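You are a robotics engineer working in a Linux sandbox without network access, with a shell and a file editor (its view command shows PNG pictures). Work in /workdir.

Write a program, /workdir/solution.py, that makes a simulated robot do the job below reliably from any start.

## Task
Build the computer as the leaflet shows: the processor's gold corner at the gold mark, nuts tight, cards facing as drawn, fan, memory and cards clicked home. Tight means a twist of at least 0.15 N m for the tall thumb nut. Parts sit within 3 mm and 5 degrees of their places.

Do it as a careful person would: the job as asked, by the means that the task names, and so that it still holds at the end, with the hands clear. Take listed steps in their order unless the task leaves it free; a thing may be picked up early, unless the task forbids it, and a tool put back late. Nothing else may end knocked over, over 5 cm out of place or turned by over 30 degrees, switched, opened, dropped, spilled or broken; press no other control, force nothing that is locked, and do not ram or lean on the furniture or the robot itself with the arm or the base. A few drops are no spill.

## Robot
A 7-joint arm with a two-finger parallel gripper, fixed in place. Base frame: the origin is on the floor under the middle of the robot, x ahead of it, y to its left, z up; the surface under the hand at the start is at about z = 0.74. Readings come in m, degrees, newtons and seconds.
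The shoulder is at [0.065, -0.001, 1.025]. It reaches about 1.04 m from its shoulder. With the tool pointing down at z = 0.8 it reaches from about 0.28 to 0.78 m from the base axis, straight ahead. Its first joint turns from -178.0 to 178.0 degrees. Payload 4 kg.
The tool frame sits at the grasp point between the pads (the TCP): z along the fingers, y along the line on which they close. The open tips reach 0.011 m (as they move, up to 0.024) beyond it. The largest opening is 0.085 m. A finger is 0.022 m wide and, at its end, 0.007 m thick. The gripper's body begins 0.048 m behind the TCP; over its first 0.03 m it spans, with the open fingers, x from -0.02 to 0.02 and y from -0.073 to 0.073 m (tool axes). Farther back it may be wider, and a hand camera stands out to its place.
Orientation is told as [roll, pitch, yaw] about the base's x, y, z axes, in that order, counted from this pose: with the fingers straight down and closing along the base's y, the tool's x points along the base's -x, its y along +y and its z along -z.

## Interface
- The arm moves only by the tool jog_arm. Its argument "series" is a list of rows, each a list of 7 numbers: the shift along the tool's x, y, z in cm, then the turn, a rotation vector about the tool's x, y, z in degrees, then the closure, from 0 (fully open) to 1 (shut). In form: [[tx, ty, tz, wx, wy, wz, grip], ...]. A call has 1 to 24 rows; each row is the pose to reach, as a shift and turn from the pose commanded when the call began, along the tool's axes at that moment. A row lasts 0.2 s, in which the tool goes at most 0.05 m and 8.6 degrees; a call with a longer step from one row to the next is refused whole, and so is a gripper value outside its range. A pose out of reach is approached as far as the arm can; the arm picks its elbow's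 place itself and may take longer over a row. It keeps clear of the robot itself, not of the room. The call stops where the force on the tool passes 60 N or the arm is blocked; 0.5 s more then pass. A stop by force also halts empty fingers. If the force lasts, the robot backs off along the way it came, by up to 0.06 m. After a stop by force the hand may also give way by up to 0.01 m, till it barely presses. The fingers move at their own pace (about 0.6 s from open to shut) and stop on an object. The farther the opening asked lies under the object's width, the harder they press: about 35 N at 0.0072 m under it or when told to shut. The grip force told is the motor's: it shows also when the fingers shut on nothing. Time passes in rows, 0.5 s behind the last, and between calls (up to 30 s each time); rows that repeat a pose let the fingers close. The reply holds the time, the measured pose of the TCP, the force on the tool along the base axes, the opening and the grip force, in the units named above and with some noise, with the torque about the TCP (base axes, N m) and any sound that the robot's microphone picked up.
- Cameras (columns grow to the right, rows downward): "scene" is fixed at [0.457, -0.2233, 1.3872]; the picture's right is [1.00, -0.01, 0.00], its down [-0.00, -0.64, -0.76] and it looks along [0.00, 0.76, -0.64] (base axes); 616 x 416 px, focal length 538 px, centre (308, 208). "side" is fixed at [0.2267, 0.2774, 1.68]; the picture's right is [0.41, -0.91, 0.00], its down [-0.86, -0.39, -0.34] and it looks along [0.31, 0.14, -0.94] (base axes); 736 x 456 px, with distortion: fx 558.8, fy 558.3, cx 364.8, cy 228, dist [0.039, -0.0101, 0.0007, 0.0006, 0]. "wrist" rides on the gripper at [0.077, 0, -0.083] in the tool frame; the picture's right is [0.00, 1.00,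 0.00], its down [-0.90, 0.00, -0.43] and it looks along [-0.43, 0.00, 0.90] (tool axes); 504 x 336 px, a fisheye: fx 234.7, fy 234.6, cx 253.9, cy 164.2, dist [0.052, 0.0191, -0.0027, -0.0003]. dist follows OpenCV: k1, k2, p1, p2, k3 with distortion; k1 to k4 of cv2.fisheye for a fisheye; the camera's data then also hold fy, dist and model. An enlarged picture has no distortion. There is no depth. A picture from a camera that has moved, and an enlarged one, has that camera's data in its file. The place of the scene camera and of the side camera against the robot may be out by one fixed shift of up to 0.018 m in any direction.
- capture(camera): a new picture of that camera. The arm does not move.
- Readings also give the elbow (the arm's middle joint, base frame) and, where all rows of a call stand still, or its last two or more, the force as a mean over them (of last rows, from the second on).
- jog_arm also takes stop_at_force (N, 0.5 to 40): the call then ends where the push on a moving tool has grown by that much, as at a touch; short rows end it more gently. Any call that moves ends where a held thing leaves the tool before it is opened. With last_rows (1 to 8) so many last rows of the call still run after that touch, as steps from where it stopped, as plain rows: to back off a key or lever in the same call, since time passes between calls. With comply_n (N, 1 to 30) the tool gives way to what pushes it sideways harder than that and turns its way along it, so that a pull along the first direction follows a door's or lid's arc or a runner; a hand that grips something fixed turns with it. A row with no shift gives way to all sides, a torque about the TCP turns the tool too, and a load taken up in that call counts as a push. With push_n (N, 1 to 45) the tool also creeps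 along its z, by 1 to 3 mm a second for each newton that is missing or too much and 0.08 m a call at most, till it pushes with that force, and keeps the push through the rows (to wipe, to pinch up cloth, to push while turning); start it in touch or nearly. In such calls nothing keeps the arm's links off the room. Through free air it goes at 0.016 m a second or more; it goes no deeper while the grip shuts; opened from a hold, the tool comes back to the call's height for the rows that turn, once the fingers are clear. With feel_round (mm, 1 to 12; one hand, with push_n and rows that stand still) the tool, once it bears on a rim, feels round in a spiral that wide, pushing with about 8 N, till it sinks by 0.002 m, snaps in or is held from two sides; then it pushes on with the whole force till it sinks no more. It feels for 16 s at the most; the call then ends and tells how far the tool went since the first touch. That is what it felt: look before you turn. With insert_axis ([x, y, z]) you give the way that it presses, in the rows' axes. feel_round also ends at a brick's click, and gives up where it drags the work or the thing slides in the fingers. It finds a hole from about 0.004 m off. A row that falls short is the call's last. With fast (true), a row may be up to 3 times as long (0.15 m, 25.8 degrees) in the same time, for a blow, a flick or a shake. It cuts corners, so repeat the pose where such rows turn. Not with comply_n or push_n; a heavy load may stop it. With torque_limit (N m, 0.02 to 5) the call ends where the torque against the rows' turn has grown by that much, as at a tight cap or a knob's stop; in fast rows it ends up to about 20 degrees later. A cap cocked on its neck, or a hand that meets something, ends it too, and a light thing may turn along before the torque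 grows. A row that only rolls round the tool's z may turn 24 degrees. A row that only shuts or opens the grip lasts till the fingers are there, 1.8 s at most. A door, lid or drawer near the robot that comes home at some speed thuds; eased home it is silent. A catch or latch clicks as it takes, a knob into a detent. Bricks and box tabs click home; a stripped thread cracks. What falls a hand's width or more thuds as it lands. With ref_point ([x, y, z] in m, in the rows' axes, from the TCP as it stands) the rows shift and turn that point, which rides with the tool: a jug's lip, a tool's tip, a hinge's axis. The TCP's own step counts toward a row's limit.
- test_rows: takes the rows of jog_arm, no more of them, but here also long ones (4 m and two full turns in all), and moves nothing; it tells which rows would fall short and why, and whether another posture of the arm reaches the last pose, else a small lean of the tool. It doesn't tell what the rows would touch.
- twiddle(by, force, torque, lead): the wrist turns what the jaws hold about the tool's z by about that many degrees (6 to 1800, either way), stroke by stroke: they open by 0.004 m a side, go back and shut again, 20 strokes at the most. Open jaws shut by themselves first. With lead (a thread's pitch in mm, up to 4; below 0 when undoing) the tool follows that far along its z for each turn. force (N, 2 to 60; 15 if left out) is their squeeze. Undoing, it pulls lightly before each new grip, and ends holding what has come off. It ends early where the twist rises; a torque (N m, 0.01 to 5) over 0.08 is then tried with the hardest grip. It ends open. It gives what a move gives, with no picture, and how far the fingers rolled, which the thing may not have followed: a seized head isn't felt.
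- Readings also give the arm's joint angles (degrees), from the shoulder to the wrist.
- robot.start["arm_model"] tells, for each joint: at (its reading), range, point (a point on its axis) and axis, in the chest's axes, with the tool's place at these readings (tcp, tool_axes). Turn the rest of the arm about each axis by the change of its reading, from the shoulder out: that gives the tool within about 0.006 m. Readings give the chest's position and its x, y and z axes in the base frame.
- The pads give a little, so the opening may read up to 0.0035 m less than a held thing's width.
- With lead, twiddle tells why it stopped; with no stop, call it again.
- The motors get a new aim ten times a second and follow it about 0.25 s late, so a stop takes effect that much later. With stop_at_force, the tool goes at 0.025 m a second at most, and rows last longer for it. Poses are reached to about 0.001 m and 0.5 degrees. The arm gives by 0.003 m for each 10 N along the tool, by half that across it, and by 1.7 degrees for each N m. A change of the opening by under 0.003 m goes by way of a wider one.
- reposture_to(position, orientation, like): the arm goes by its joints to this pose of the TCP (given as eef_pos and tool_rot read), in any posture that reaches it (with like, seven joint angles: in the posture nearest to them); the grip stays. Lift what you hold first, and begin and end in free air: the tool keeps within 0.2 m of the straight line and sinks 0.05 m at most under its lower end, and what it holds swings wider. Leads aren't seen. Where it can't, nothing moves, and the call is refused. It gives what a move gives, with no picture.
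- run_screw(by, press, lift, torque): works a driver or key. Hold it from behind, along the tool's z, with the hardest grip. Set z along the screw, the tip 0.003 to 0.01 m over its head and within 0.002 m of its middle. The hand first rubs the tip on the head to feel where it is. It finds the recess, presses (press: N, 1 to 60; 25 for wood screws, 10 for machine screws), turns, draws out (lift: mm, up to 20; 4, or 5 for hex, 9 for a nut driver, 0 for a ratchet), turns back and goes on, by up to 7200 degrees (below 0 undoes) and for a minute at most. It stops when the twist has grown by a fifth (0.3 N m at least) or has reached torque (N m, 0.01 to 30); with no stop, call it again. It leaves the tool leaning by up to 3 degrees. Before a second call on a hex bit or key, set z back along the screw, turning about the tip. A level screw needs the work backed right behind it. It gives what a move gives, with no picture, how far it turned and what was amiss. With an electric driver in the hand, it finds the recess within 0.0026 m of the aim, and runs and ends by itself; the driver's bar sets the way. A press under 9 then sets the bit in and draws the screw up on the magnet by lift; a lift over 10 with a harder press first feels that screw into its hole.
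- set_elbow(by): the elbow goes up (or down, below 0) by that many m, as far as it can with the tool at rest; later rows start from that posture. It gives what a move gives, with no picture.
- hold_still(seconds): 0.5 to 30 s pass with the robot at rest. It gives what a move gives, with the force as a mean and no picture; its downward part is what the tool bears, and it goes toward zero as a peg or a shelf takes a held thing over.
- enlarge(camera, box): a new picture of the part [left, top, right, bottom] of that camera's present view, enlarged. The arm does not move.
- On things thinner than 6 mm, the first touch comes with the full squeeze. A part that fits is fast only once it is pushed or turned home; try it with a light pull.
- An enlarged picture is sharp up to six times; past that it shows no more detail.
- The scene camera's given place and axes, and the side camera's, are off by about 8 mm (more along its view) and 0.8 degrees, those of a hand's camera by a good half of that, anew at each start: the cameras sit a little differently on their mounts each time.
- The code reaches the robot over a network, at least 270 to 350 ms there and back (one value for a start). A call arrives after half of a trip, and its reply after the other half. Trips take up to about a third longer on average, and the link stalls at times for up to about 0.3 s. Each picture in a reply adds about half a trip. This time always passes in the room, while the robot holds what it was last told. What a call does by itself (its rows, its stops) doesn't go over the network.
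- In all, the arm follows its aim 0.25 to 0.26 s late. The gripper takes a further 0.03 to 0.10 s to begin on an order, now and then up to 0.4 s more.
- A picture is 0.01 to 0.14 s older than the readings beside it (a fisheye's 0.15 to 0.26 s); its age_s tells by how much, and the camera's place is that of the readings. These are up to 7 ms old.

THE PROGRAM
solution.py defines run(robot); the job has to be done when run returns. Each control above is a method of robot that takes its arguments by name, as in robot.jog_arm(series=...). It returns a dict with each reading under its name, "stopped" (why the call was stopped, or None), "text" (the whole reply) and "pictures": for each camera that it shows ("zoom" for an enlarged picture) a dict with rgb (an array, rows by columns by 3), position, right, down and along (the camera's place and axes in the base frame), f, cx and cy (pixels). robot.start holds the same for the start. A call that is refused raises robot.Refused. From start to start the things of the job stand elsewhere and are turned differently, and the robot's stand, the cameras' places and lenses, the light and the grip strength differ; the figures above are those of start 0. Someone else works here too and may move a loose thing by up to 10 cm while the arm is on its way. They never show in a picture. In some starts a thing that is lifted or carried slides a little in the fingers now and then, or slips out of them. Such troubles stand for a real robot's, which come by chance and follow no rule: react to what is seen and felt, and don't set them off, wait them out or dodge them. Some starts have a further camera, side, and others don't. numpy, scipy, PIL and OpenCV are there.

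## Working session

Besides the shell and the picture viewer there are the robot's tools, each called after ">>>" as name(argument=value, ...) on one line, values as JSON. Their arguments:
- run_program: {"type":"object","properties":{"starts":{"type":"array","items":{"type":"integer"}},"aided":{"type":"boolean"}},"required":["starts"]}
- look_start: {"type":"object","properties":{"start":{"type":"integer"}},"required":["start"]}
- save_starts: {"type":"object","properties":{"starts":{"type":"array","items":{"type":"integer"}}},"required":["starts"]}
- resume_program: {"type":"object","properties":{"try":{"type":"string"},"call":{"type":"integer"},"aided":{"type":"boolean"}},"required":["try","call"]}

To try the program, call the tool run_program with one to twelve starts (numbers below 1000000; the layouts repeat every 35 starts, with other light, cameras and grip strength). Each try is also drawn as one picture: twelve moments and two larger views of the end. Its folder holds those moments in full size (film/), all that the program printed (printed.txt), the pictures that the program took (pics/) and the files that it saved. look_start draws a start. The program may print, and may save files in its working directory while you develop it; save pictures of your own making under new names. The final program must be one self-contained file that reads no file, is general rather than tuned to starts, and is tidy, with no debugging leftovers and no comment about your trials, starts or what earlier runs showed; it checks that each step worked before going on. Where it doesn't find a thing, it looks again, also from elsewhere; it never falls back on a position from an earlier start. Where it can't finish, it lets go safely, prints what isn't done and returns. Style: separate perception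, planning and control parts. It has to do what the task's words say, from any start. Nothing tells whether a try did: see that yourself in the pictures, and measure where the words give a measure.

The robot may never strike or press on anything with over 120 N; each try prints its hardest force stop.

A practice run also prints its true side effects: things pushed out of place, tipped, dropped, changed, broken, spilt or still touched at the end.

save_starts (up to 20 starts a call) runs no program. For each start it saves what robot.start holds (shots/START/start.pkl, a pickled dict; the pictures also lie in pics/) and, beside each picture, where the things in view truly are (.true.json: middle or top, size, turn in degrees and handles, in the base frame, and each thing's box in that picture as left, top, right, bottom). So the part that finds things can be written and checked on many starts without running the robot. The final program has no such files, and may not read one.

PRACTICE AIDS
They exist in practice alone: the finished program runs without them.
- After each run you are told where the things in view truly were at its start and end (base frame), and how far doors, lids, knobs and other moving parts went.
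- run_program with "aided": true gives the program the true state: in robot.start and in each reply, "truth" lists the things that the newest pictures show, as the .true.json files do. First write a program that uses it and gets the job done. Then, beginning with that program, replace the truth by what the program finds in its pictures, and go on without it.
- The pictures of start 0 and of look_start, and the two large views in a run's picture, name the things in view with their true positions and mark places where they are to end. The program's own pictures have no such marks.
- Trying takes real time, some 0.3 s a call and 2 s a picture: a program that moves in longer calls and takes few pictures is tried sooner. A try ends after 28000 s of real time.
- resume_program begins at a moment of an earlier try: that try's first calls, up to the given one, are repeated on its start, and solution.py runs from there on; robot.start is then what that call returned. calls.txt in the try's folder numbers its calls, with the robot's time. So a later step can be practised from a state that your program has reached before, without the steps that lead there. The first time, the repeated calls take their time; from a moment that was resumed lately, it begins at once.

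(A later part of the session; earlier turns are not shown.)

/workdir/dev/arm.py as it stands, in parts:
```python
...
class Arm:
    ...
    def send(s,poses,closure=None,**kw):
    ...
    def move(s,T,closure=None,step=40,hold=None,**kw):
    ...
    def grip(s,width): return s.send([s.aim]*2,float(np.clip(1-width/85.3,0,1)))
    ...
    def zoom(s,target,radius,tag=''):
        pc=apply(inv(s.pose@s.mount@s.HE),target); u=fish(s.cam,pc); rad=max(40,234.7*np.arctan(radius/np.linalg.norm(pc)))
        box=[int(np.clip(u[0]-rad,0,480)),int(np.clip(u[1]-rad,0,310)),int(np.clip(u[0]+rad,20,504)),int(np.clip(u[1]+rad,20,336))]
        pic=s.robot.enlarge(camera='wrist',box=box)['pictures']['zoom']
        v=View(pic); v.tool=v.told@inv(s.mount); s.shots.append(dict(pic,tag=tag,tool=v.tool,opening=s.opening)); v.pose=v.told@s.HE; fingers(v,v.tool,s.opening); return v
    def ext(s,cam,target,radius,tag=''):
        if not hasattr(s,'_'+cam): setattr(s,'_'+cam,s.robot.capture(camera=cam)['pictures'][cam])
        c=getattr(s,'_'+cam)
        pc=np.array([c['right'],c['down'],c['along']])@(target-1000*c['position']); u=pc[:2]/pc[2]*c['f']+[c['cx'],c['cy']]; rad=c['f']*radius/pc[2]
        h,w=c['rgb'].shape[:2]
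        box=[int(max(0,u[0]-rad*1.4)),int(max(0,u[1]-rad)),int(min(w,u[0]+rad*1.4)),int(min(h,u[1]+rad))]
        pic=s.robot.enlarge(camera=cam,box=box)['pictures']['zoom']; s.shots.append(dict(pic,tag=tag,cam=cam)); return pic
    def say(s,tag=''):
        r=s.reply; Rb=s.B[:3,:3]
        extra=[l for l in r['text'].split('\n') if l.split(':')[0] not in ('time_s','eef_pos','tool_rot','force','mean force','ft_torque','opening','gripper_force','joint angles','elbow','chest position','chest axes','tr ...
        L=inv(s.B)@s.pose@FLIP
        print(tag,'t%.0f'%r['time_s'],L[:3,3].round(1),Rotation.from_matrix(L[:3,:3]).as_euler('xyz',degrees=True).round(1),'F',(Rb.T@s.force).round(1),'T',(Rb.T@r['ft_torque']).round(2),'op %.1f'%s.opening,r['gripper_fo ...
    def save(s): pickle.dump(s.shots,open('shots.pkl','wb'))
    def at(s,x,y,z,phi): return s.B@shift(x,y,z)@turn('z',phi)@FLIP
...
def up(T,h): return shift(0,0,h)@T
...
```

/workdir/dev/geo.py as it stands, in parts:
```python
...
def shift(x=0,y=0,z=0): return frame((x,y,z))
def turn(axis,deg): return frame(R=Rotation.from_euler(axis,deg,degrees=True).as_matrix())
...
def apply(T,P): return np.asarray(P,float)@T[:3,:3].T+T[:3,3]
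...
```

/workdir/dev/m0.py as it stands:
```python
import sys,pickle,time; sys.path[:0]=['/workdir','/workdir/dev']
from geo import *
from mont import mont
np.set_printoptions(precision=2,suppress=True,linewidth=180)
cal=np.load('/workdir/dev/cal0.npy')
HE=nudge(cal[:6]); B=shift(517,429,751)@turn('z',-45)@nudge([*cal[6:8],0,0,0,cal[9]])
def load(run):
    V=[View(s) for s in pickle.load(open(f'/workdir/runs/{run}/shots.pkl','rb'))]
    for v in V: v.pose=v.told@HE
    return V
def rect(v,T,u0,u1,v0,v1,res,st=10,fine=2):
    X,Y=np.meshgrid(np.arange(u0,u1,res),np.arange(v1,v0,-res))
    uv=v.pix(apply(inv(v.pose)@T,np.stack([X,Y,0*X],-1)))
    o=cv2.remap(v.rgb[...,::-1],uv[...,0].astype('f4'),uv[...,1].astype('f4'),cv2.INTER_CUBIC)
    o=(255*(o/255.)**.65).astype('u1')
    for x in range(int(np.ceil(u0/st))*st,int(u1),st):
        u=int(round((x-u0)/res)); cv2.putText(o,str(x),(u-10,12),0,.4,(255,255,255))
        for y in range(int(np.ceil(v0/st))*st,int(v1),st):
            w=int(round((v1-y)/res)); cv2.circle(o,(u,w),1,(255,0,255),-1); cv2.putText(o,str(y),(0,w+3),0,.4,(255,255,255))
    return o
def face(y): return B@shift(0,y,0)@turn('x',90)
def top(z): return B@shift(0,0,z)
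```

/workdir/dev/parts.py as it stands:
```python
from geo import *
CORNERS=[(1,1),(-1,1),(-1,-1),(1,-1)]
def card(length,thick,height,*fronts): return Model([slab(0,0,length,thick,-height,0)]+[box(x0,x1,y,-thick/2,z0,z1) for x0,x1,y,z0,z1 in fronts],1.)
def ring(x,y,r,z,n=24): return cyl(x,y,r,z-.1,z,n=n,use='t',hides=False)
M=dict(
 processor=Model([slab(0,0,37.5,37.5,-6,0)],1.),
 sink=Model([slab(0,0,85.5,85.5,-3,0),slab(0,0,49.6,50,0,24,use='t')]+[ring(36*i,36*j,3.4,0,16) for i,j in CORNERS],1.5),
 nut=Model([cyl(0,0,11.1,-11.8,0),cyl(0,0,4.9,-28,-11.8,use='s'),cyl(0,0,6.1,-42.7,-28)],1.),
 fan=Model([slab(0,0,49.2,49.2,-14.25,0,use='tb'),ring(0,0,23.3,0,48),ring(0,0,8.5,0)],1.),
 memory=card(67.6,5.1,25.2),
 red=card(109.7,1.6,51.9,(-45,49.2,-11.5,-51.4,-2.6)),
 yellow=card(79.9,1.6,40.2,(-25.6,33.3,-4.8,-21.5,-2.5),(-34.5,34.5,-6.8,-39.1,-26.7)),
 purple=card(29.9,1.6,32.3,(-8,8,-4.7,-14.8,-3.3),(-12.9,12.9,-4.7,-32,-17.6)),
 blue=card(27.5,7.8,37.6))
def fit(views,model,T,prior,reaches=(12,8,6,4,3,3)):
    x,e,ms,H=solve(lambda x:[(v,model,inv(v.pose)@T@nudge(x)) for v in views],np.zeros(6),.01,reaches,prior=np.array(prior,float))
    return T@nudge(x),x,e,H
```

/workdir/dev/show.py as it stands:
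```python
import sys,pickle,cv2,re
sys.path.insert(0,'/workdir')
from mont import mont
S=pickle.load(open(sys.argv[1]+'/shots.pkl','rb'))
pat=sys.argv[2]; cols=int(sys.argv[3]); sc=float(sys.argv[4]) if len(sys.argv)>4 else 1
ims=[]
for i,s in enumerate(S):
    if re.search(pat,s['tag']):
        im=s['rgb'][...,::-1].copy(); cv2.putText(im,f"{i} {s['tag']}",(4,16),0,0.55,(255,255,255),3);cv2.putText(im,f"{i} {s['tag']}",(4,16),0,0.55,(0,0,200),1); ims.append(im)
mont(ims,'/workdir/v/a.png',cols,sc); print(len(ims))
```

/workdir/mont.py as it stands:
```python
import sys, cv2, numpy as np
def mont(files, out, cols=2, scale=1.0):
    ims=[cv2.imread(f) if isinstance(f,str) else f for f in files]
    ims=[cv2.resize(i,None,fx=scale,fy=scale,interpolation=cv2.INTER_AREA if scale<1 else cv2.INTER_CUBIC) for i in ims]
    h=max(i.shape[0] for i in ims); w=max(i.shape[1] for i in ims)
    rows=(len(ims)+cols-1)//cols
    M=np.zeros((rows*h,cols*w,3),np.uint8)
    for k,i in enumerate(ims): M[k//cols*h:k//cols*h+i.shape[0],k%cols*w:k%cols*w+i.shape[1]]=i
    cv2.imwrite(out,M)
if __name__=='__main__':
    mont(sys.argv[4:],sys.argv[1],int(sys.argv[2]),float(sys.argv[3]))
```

>>> run_program(starts=[0])

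```text
start 0: the program ran to its end; ended at 223 s after 135 calls; force stops 0; side effects: none; picture: runs/014_start0/film.png
truly, at the start (base frame, m): main board middle [0.517, 0.429, 0.769], turned -45.0 degrees; processor middle [0.358, 0.377, 0.764], turned -41.0 degrees; heat sink middle [0.378, 0.702, 0.765], turned -157.0 degrees; tall thumb nut middle [0.376, 0.566, 0.772], turned 18.0 degrees; tall thumb nut middle [0.362, 0.522, 0.772], turned -45.0 degrees; tall thumb nut middle [0.446, 0.644, 0.772], turned 76.0 degrees; tall thumb nut middle [0.43, 0.576, 0.772], turned 142.0 degrees; orange fan middle [0.419, 0.311, 0.758], turned -40.0 degrees; memory module middle [0.666, 0.371, 0.767], turned -45.0 degrees; memory module middle [0.692, 0.345, 0.767], turned -45.0 degrees; memory module middle [0.718, 0.319, 0.767], turned -45.0 degrees; memory module middle [0.744, 0.293, 0.767], turned -45.0 degrees; red graphics card middle [0.635, 0.269, 0.78], turned -45.0 degrees; blue flash drive middle [0.566, 0.167, 0.773], turned -45.0 degrees; yellow sound card middle [0.586, 0.234, 0.774], turned -45.0 degrees; purple radio card middle [0.504, 0.226, 0.77], turned -45.0 degrees
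truly, at the end (base frame, m): main board middle [0.518, 0.429, 0.769], turned -45.0 degrees; processor middle [0.358, 0.377, 0.764], turned -41.0 degrees; heat sink middle [0.378, 0.703, 0.765], turned -157.0 degrees; tall thumb nut middle [0.376, 0.566, 0.772], turned 18.0 degrees; tall thumb nut middle [0.363, 0.522, 0.772], turned -45.0 degrees; tall thumb nut middle [0.447, 0.644, 0.772], turned 76.0 degrees; tall thumb nut middle [0.431, 0.577, 0.772], turned 142.0 degrees; orange fan middle [0.419, 0.311, 0.758], turned -40.0 degrees; memory module middle [0.587, 0.405, 0.787], turned -45.0 degrees; memory module middle [0.692, 0.345, 0.767], turned -45.0 degrees; memory module middle [0.718, 0.319, 0.767], turned -45.0 degrees; memory module middle [0.744, 0.293, 0.767], turned -45.0 degrees; red graphics card middle [0.463, 0.423, 0.798], turned -45.0 degrees; blue flash drive middle [0.537, 0.355, 0.791], turned -45.0 degrees; yellow sound card middle [0.429, 0.412, 0.792], turned -45.0 degrees; purple radio card middle [0.512, 0.33, 0.788], turned -45.0 degrees
lue [-1.04  0.19  1.09  1.03  0.84 -0.08] 0.37 103
[-0.25  0.61 -0.29  0.1   0.   -0.  ]
touch t131 [ 69.6 -37.9  74.3] [ 0.2 -0.1  0. ] F [0.4 0.1 1. ] T [ 0.02 -0.02 -0.01] op 8.1 34.7 stopped in row 16: the force on the tool changed by as much as was asked; the commanded pose now lies on the row's line, as far along as the tool got
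[ 0.75  0.1   3.9  -0.1  -0.   -0.  ]
push t135 [ 69.7 -36.9  69.6] [0.3 0.  0. ] F [-0.5 -7.8 23.2] T [-0.46  0.12  0.04] op 8.1 34.0 heard: snap
[ 0.87  1.11 -0.8  -0.    0.1   0.  ]
open t138 [ 69.6 -37.1  69.7] [ 0.2 -0.1  0. ] F [0.3 0.2 0.1] T [0.01 0.01 0.01] op 13.8 0.1
blue [-1.04  0.32  1.25 -0.27  0.41  0.66]
yellow [-0.6   0.27  1.41  0.11  0.41  0.1 ]
grip t149 [174.6 -85.7  57.1] [ 0.   0.  -0.1] F [ 0.1 -0.2  0.1] T [-0.01 -0.01  0.01] op 5.7 32.9
lift t151 [175.  -86.4  67.3] [ 0.  -0.1  0. ] F [-0.5 -0.9  0.1] T [0.01 0.01 0.02] op 5.7 32.9
  hand yellow [-1.03  0.26  1.83  0.06  1.08 -0.07] 0.32 367
[ 0.6   0.27  0.4  -0.1  -0.1  -0.1 ]
touch t173 [-63.2 -73.9  79.5] [ 0.5 -0.2 -0.1] F [1.8 1.8 0.7] T [ 0.06 -0.08 -0.02] op 5.7 33.4 stopped in row 20: the force on the tool changed by as much as was asked; the commanded pose now lies on the row's line, as far along as the tool got
[-0.49  0.15  4.06  0.5  -0.2   0.  ]
push t176 [-63.1 -73.3  74.5] [ 0.5 -0.2 -0.1] F [ 2.2 -4.3 23.1] T [-0.28 -0.02  0.  ] op 5.7 32.7 heard: snap
[-0.43  0.79 -0.94  0.5  -0.2   0.  ]
open t178 [-63.2 -73.   74.4] [ 0.4 -0.1 -0.1] F [ 0.2 -0.7  0.2] T [ 0.03  0.   -0.04] op 12.1 0.1
yellow [-0.98  0.13  1.29  0.26  0.97 -0.  ]
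purple [-0.52  0.12  0.73 -0.16  0.77  0.32]
grip t191 [ 135.8 -150.7   50.6] [ 0.  -0.1  0. ] F [-0.  -0.5  0.1] T [-0.04  0.01  0.  ] op 5.7 33.2
lift t193 [ 136.1 -149.9   59.8] [ 0.1 -0.1  0. ] F [-0.1  0.5  0.3] T [-0.01 -0.03  0.04] op 5.7 33.2
  hand purple [ 0.14  0.17 -0.32  0.85  0.38  1.29] 0.63 186
[ 0.03  0.56  0.2  -0.1   0.1  -0.3 ]
touch t214 [ 67.3 -73.6  72.9] [0.1 0.  0.3] F [-0.1  0.9  0.2] T [ 0.04 -0.03  0.  ] op 5.7 32.7 stopped in row 20: the force on the tool changed by as much as was asked; the commanded pose now lies on the row's line, as far along as the tool got
[0.71 0.37 3.8  0.1  0.1  0.3 ]
push t217 [ 67.4 -72.9  67.9] [0.5 0.  0.4] F [-2.  -6.  23.7] T [-0.31  0.04  0.01] op 5.7 33.1 heard: snap
[ 0.77  1.23 -1.18  0.5   0.1   0.4 ]
open t219 [ 67.4 -71.9  67.1] [0.4 0.  0.4] F [ 0.  -0.1  0.2] T [ 0.01  0.04 -0.02] op 12.0 0.1
purple [-0.42  0.33  1.25  0.41  1.5   0.85]
```

```bash
cd /workdir; cut -c1-150 runs/014_start0/printed.txt | head -24; python3 dev/show.py runs/014_start0 'show|side|hand' 4 0.75
```

```text
memory [ 0.15  0.13 -0.36  0.45  0.08  0.11]
grip t11 [146.5  64.9  42.4] [ -0.7   0.2 -90. ] F [-1.8 -0.1  0.1] T [-0.03  0.1   0.02] op 6.0 33.5
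lift t13 [146.7  63.9  53.1] [ -0.    0.2 -90. ] F [0.2 0.1 0.3] T [-0.02 -0.01  0.03] op 6.0 33.9
  hand memory [-1.03 -0.01  0.91  0.85  1.91  0.01] 0.39 126
[0.14 0.68 0.1  0.4  0.1  0.2 ]
touch t48 [66.7 32.2 64.8] [ -0.8   0.4 -90.2] F [ 1.3 -0.6  0.6] T [ 0.05 -0.02 -0.01] op 6.0 33.1 stopped in row 16: the force on the tool changed b
[-0.39  0.59  4.89 -0.1   0.2  -0.2 ]
push t51 [67.  31.5 61.3] [ -0.8   1.1 -90.2] F [  0.3 -10.7  23.2] T [-0.14  0.03  0.03] op 6.0 33.3
[ 0.19  0.88  1.39 -0.1   0.9  -0.2 ]
open t54 [67.  31.3 61.4] [ -0.8   1.2 -90.2] F [0.2 0.  0.2] T [ 0.01 -0.01  0.01] op 10.8 0.1
memory [ 0.94 -0.1   1.76  1.03  2.78  0.24]
red [-1.75  0.02  1.91  0.26  0.43  0.03]
grip t68 [189.5 -29.2  63.4] [0.1 0.1 0.3] F [0.2 0.5 0.2] T [ 0.02 -0.01 -0.03] op 12.8 35.3
lift t70 [190.9 -29.5  71.9] [-0.3 -0.2 -0.2] F [ 0.1  0.1 -0.7] T [ 0.02  0.04 -0.01] op 12.8 34.8
  hand red [-0.1   0.23  0.79  0.19  0.74  0.28] 0.35 387
[ 0.82 -0.42  0.5  -0.1  -0.1  -0.  ]
touch t90 [-40.4 -43.3  86. ] [-0.   0.2  0.3] F [-0.9  0.3  0.1] T [-0.04 -0.02  0.  ] op 12.3 34.9 stopped in row 14: the force on the tool changed 
[ 0.23  0.07  4.58 -0.1   0.1   0.  ]
push t93 [-41.  -42.5  81. ] [-0.1  0.1  0.3] F [ 0.7 -8.9 23. ] T [-0.47 -0.05 -0.01] op 12.3 34.1 heard: snap
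[-0.41  0.84 -0.42 -0.2  -0.    0.  ]
open t96 [-41.1 -41.5  80.9] [-0.1  0.1  0.3] F [-0.  -0.1 -0.2] T [ 0.03 -0.01  0.02] op 18.9 0.1
red [ 3.76  0.06 -5.63 -0.33 -3.06 -0.04]
blue [-1.48  0.39  1.69 -0.05  0.38  0.5 ]
grip t109 [ 223.1 -150.9   52.3] [ 0.3 -0.1  0. ] F [0.7 1.8 0.2] T [ 0.11 -0.04 -0.02] op 8.1 35.0
11
```

View /workdir/v/a.png

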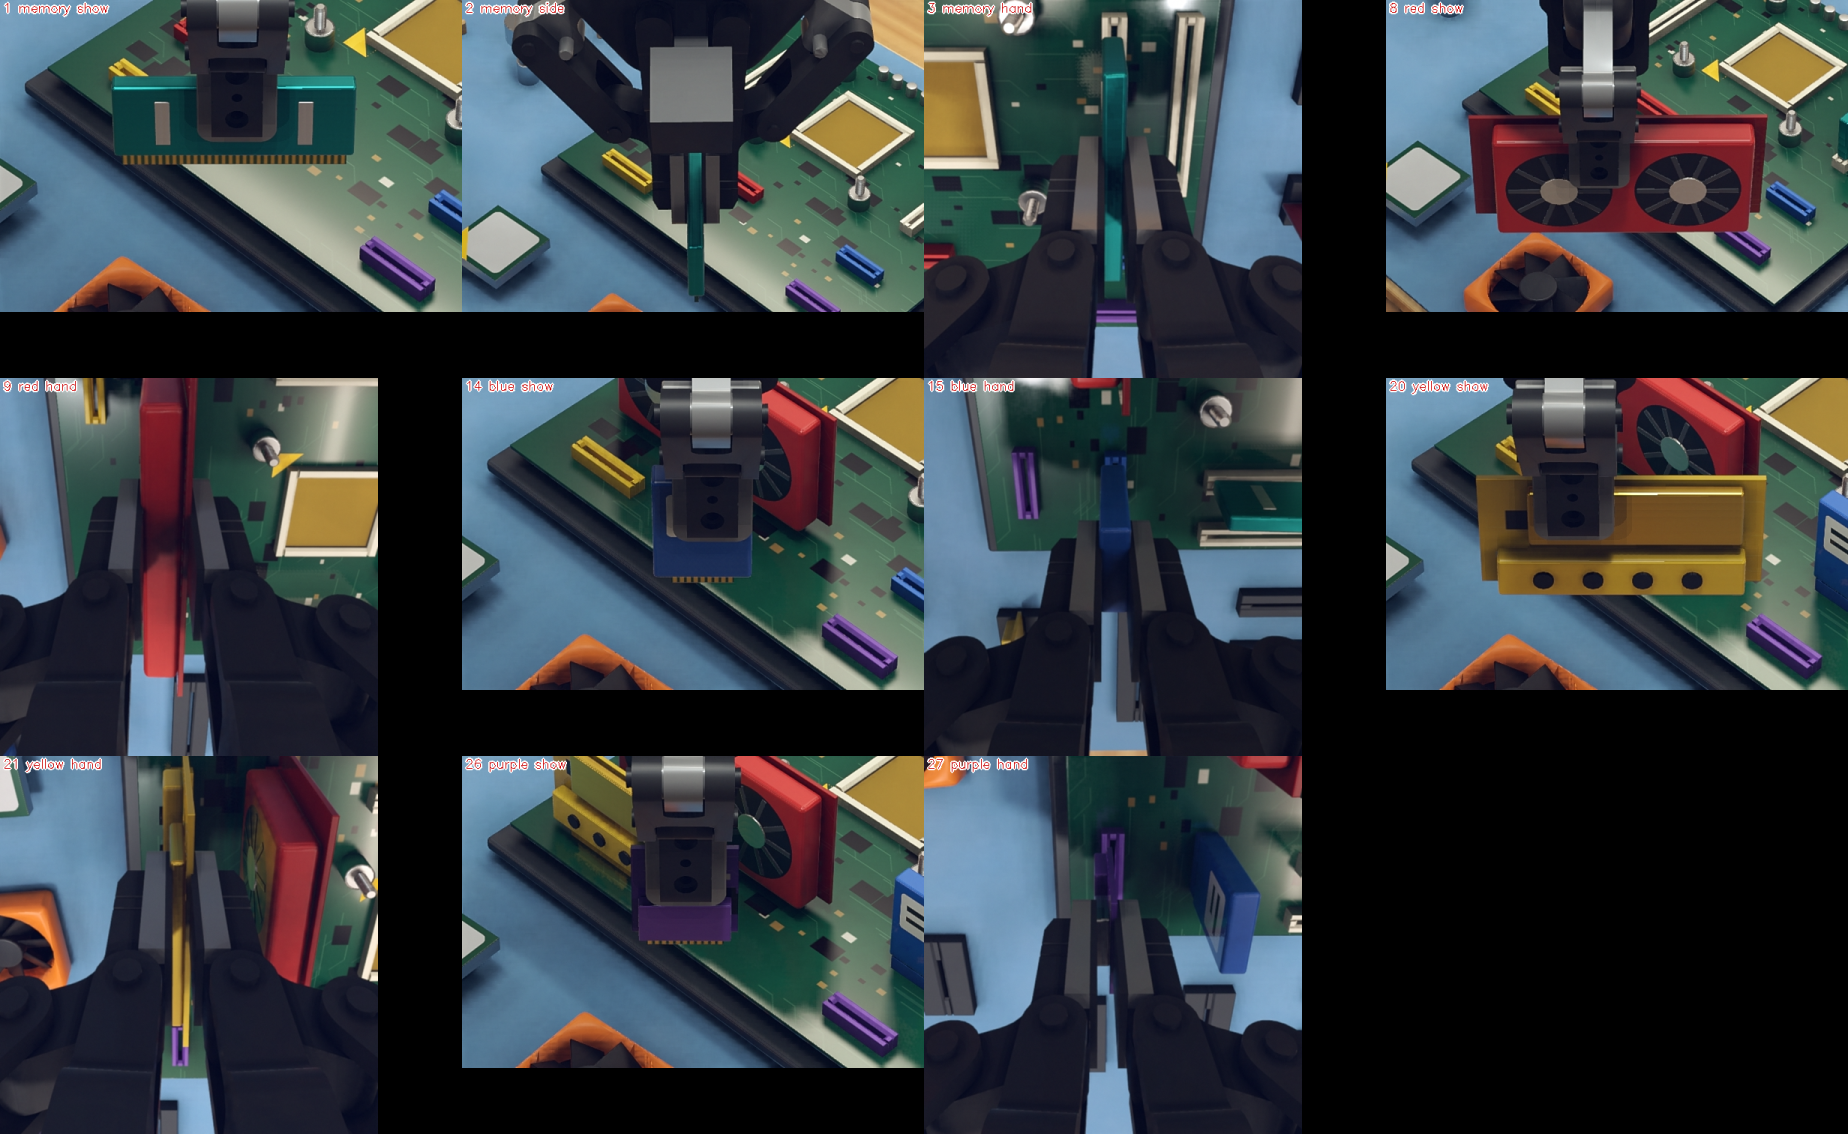

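```bash
cd /workdir; awk '$2>44 && $2<52' runs/014_start0/calls.txt; cat > solution.py <<'EOF'
import sys,time; sys.path.insert(0,'/workdir/dev')
from arm import *
import m0
def run(robot):
    a=Arm(robot); a.B=B=m0.B; a.HE=m0.HE
    a.say('start')
    for k in range(3):
        a.send([a.aim]*12,push_n=[25,35,42][k],comply_n=2); a.say('push')
        if 'snap' in a.reply['text']: print({k:v for k,v in a.reply.items() if k not in('text','pictures')}); break
    a.grip(12); a.say('open')
EOF
```

```text
24 48.0 s jog_arm
25 48.2 s enlarge
26 51.2 s jog_arm
27 51.6 s enlarge
```

>>> resume_program(try="runs/014_start0", call=24)

```text
start 0: the program ran to its end; ended at 54 s after 3 calls; force stops 0; side effects: none; picture: runs/015_start0/film.png
truly, at the start (base frame, m): main board middle [0.517, 0.429, 0.769], turned -45.0 degrees; processor middle [0.358, 0.377, 0.764], turned -41.0 degrees; heat sink middle [0.378, 0.702, 0.765], turned -157.0 degrees; tall thumb nut middle [0.376, 0.566, 0.772], turned 18.0 degrees; tall thumb nut middle [0.362, 0.522, 0.772], turned -45.0 degrees; tall thumb nut middle [0.446, 0.644, 0.772], turned 76.0 degrees; tall thumb nut middle [0.43, 0.576, 0.772], turned 142.0 degrees; orange fan middle [0.419, 0.311, 0.758], turned -40.0 degrees; memory module middle [0.666, 0.371, 0.767], turned -45.0 degrees; memory module middle [0.692, 0.345, 0.767], turned -45.0 degrees; memory module middle [0.718, 0.319, 0.767], turned -45.0 degrees; memory module middle [0.744, 0.293, 0.767], turned -45.0 degrees; red graphics card middle [0.635, 0.269, 0.78], turned -45.0 degrees; blue flash drive middle [0.566, 0.167, 0.773], turned -45.0 degrees; yellow sound card middle [0.586, 0.234, 0.774], turned -45.0 degrees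; purple radio card middle [0.504, 0.226, 0.77], turned -45.0 degrees
truly, at the end (base frame, m): main board middle [0.517, 0.429, 0.769], turned -45.0 degrees; processor middle [0.358, 0.377, 0.764], turned -41.0 degrees; heat sink middle [0.378, 0.702, 0.765], turned -157.0 degrees; tall thumb nut middle [0.376, 0.566, 0.772], turned 18.0 degrees; tall thumb nut middle [0.362, 0.522, 0.772], turned -45.0 degrees; tall thumb nut middle [0.446, 0.644, 0.772], turned 76.0 degrees; tall thumb nut middle [0.43, 0.576, 0.772], turned 142.0 degrees; orange fan middle [0.419, 0.311, 0.758], turned -40.0 degrees; memory module middle [0.587, 0.404, 0.787], turned -45.0 degrees; memory module middle [0.692, 0.345, 0.767], turned -45.0 degrees; memory module middle [0.718, 0.319, 0.767], turned -45.0 degrees; memory module middle [0.744, 0.293, 0.767], turned -45.0 degrees; red graphics card middle [0.635, 0.269, 0.78], turned -45.0 degrees; blue flash drive middle [0.566, 0.167, 0.773], turned -45.0 degrees; yellow sound card middle [0.586, 0.234, 0.774], turned -45.0 degrees; purple radio card middle [0.504, 0.226, 0.77], turned -45.0 degrees
start t48 [66.9 32.1 64.8] [ -0.8   0.4 -90.2] F [0.8 0.9 0.9] T [ 0.03 -0.01 -0.02] op 6.0 33.4 stopped in row 16: the force on the tool changed by as much as was asked; the commanded pose now lies on the row's line, as far along as the tool got
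push t52 [66.8 30.9 61.3] [ -0.9   1.9 -90. ] F [ 0.6 -3.7 20.1] T [-0.11 -0.01 -0.01] op 6.0 33.2 heard: snap
{'stopped': None, 'time_s': 51.6, 'eef_pos': [0.586, 0.4031, 0.8123], 'tool_rot': [-0.9, 1.9, -135.3], 'force': [-1.1, -0.9, 24.3], 'mean force': [-2.17, -3.03, 20.08], 'ft_torque': [-0.08, 0.07, -0.01], 'opening': 0.006, 'gripper_force': 33.2, 'joint angles': [48.0, 61.1, 29.8, 53.5, -29.0, 69.8, 22.2], 'elbow': [0.3129, 0.2709, 1.2239], "joints allow a turn about the tool's z of": [210.0, -180.0], 'chest position': [-0.0007, -0.0002, 1.0247], 'chest axes': [[1.0, 0.0, 0.0005], [0.0, 1.0, 0.0004], [-0.0005, -0.0004, 1.0]], 'heard': 'snap'}
open t54 [67.2 31.2 60.9] [ -0.9   1.9 -90. ] F [-0.  -0.1  0.1] T [0.01 0.01 0.  ] op 11.9 0.1
```

```bash
cd /workdir; grep -n snap runs/014_start0/printed.txt | cut -c1-30; python3 dev/show.py runs/014_start0 'touch|push' 4 0.72; ls runs/014_start0
```

```text
19:push t93 [-41.  -42.5  81. 
30:push t135 [ 69.7 -36.9  69.
41:push t176 [-63.1 -73.3  74.
52:push t217 [ 67.4 -72.9  67.
10
calls.txt
film
film.png
pics
printed.txt
shots.pkl
solution.py
```

View /workdir/v/a.png

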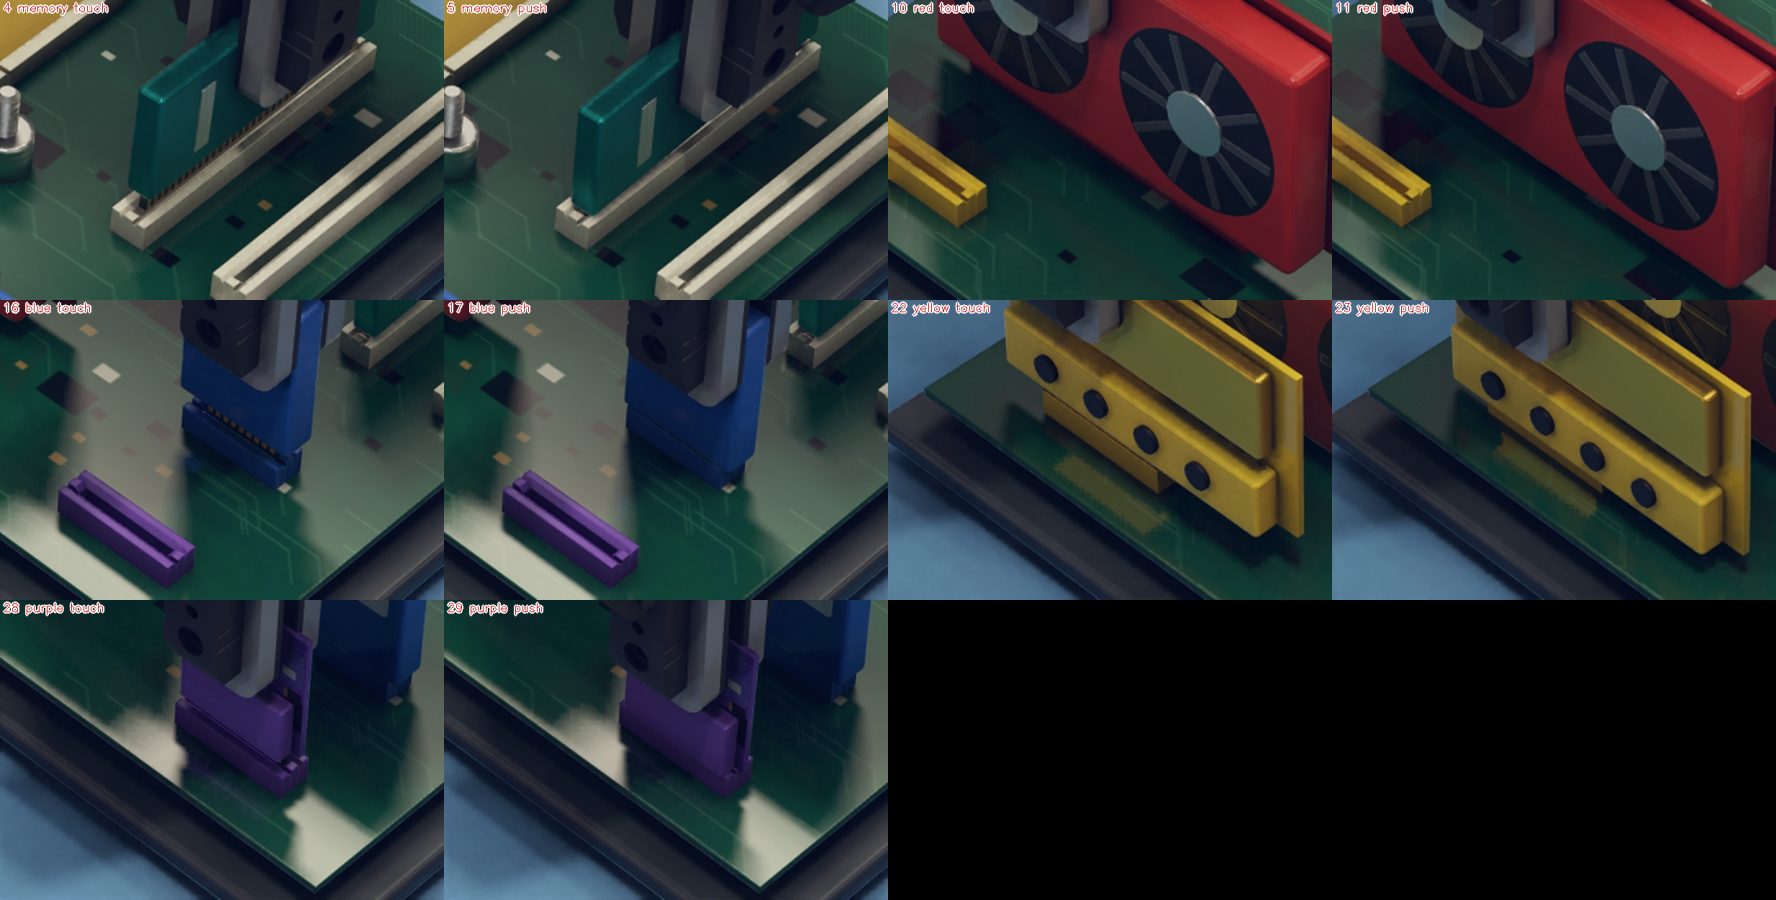

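```bash
cd /workdir; cat > solution.py <<'EOF'
import sys,time; sys.path.insert(0,'/workdir/dev')
from arm import *
import m0
def run(robot):
    a=Arm(robot); a.B=B=m0.B; a.HE=m0.HE
    for k in range(3):
        a.send([a.aim]*12,push_n=[25,35,42][k],comply_n=2); a.say('push'); a.ext('scene',apply(B,[66,32,30]),30,'push')
    a.grip(12); a.say('open'); a.move(up(a.at(66,32,62,-90),60)); a.ext('scene',apply(B,[66,32,30]),30,'after')
    Z=B@shift(66,32,24.5+25.2)@turn('z',-90); V=[]
    for phi in (0,-180):
        a.move(a.at(66,32,110,phi)@shift(40,0,0)@turn('y',-20),0); V.append(a.zoom(apply(Z,[0,0,-12]),45,'post'))
    print(fit(V,M['memory'],Z,3)[1]); a.save()
EOF
```

```text
(no output)
```

>>> resume_program(try="runs/014_start0", call=24)

```text
start 0: the program crashed; ended at 72 s after 15 calls; force stops 0; side effects: none; picture: runs/016_start0/film.png
truly, at the start (base frame, m): main board middle [0.517, 0.429, 0.769], turned -45.0 degrees; processor middle [0.358, 0.377, 0.764], turned -41.0 degrees; heat sink middle [0.378, 0.702, 0.765], turned -157.0 degrees; tall thumb nut middle [0.376, 0.566, 0.772], turned 18.0 degrees; tall thumb nut middle [0.362, 0.522, 0.772], turned -45.0 degrees; tall thumb nut middle [0.446, 0.644, 0.772], turned 76.0 degrees; tall thumb nut middle [0.43, 0.576, 0.772], turned 142.0 degrees; orange fan middle [0.419, 0.311, 0.758], turned -40.0 degrees; memory module middle [0.666, 0.371, 0.767], turned -45.0 degrees; memory module middle [0.692, 0.345, 0.767], turned -45.0 degrees; memory module middle [0.718, 0.319, 0.767], turned -45.0 degrees; memory module middle [0.744, 0.293, 0.767], turned -45.0 degrees; red graphics card middle [0.635, 0.269, 0.78], turned -45.0 degrees; blue flash drive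 middle [0.566, 0.167, 0.773], turned -45.0 degrees; yellow sound card middle [0.586, 0.234, 0.774], turned -45.0 degrees; purple radio card middle [0.504, 0.226, 0.77], turned -45.0 degrees
truly, at the end (base frame, m): main board middle [0.517, 0.429, 0.769], turned -45.0 degrees; processor middle [0.358, 0.377, 0.764], turned -41.0 degrees; heat sink middle [0.378, 0.702, 0.765], turned -157.0 degrees; tall thumb nut middle [0.376, 0.566, 0.772], turned 18.0 degrees; tall thumb nut middle [0.362, 0.522, 0.772], turned -45.0 degrees; tall thumb nut middle [0.446, 0.644, 0.772], turned 76.0 degrees; tall thumb nut middle [0.431, 0.576, 0.772], turned 142.0 degrees; orange fan middle [0.419, 0.311, 0.758], turned -40.0 degrees; memory module middle [0.587, 0.405, 0.785], turned -45.0 degrees; memory module middle [0.692, 0.345, 0.767], turned -45.0 degrees; memory module middle [0.718, 0.319, 0.767], turned -45.0 degrees; memory module middle [0.744, 0.293, 0.767], turned -45.0 degrees; red graphics card middle [0.635, 0.27, 0.78], turned -45.0 degrees; blue flash drive middle [0.566, 0.167, 0.773], turned -45.0 degrees; yellow sound card middle [0.586, 0.234, 0.774], turned -45.0 degrees; purple radio card middle [0.504, 0.226, 0.77], turned -45.0 degrees
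push t52 [66.8 30.9 61.3] [ -0.9   1.9 -90. ] F [ 0.6 -3.7 20.1] T [-0.11 -0.01 -0.01] op 6.0 33.2 heard: snap
push t56 [66.5 31.  59.2] [ -0.6   2.3 -89.8] F [ 0.8 -2.9 33. ] T [-0.12 -0.02 -0.02] op 6.0 33.4
push t60 [66.5 30.9 57.9] [ -0.5   3.1 -89.8] F [ 0.5 -2.9 40.5] T [ 0.04 -0.01 -0.02] op 6.0 33.3
open t62 [66.5 30.9 58.1] [ -0.5   3.  -89.8] F [ 0.1  0.4 -0.1] T [-0.02 -0.02 -0.01] op 12.0 0.1
Traceback (most recent call last):
  File "solution.py", line 11, in run
    a.move(a.at(66,32,110,phi)@shift(40,0,0)@turn('y',-20),0); V.append(a.zoom(apply(Z,[0,0,-12]),45,'post'))
    ~~~~~~^^^^^^^^^^^^^^^^^^^^^^^^^^^^^^^^^^^^^^^^^^^^^^^^^^^
  File "/workdir/dev/arm.py", line 39, in move
    r=s.send(chunk,closure,**kw)
  File "/workdir/dev/arm.py", line 24, in send
    r=s._read(s.robot.jog_arm(series=[[float(x) for x in w] for w in rows],**kw))
              ~~~~~~~~~~~~~~~^^^^^^^^^^^^^^^^^^^^^^^^^^^^^^^^^^^^^^^^^^^^^^^^^^^
Refused: row 1 steps farther than a row can; nothing moved
```

```bash
cd /workdir; python3 dev/show.py runs/016_start0 '.' 3 0.9
```

```text
Traceback (most recent call last):
  File "/workdir/dev/show.py", line 4, in <module>
    S=pickle.load(open(sys.argv[1]+'/shots.pkl','rb'))
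                  ~~~~^^^^^^^^^^^^^^^^^^^^^^^^^^^^^^^
FileNotFoundError: [Errno 2] No such file or directory: 'runs/016_start0/shots.pkl'
```

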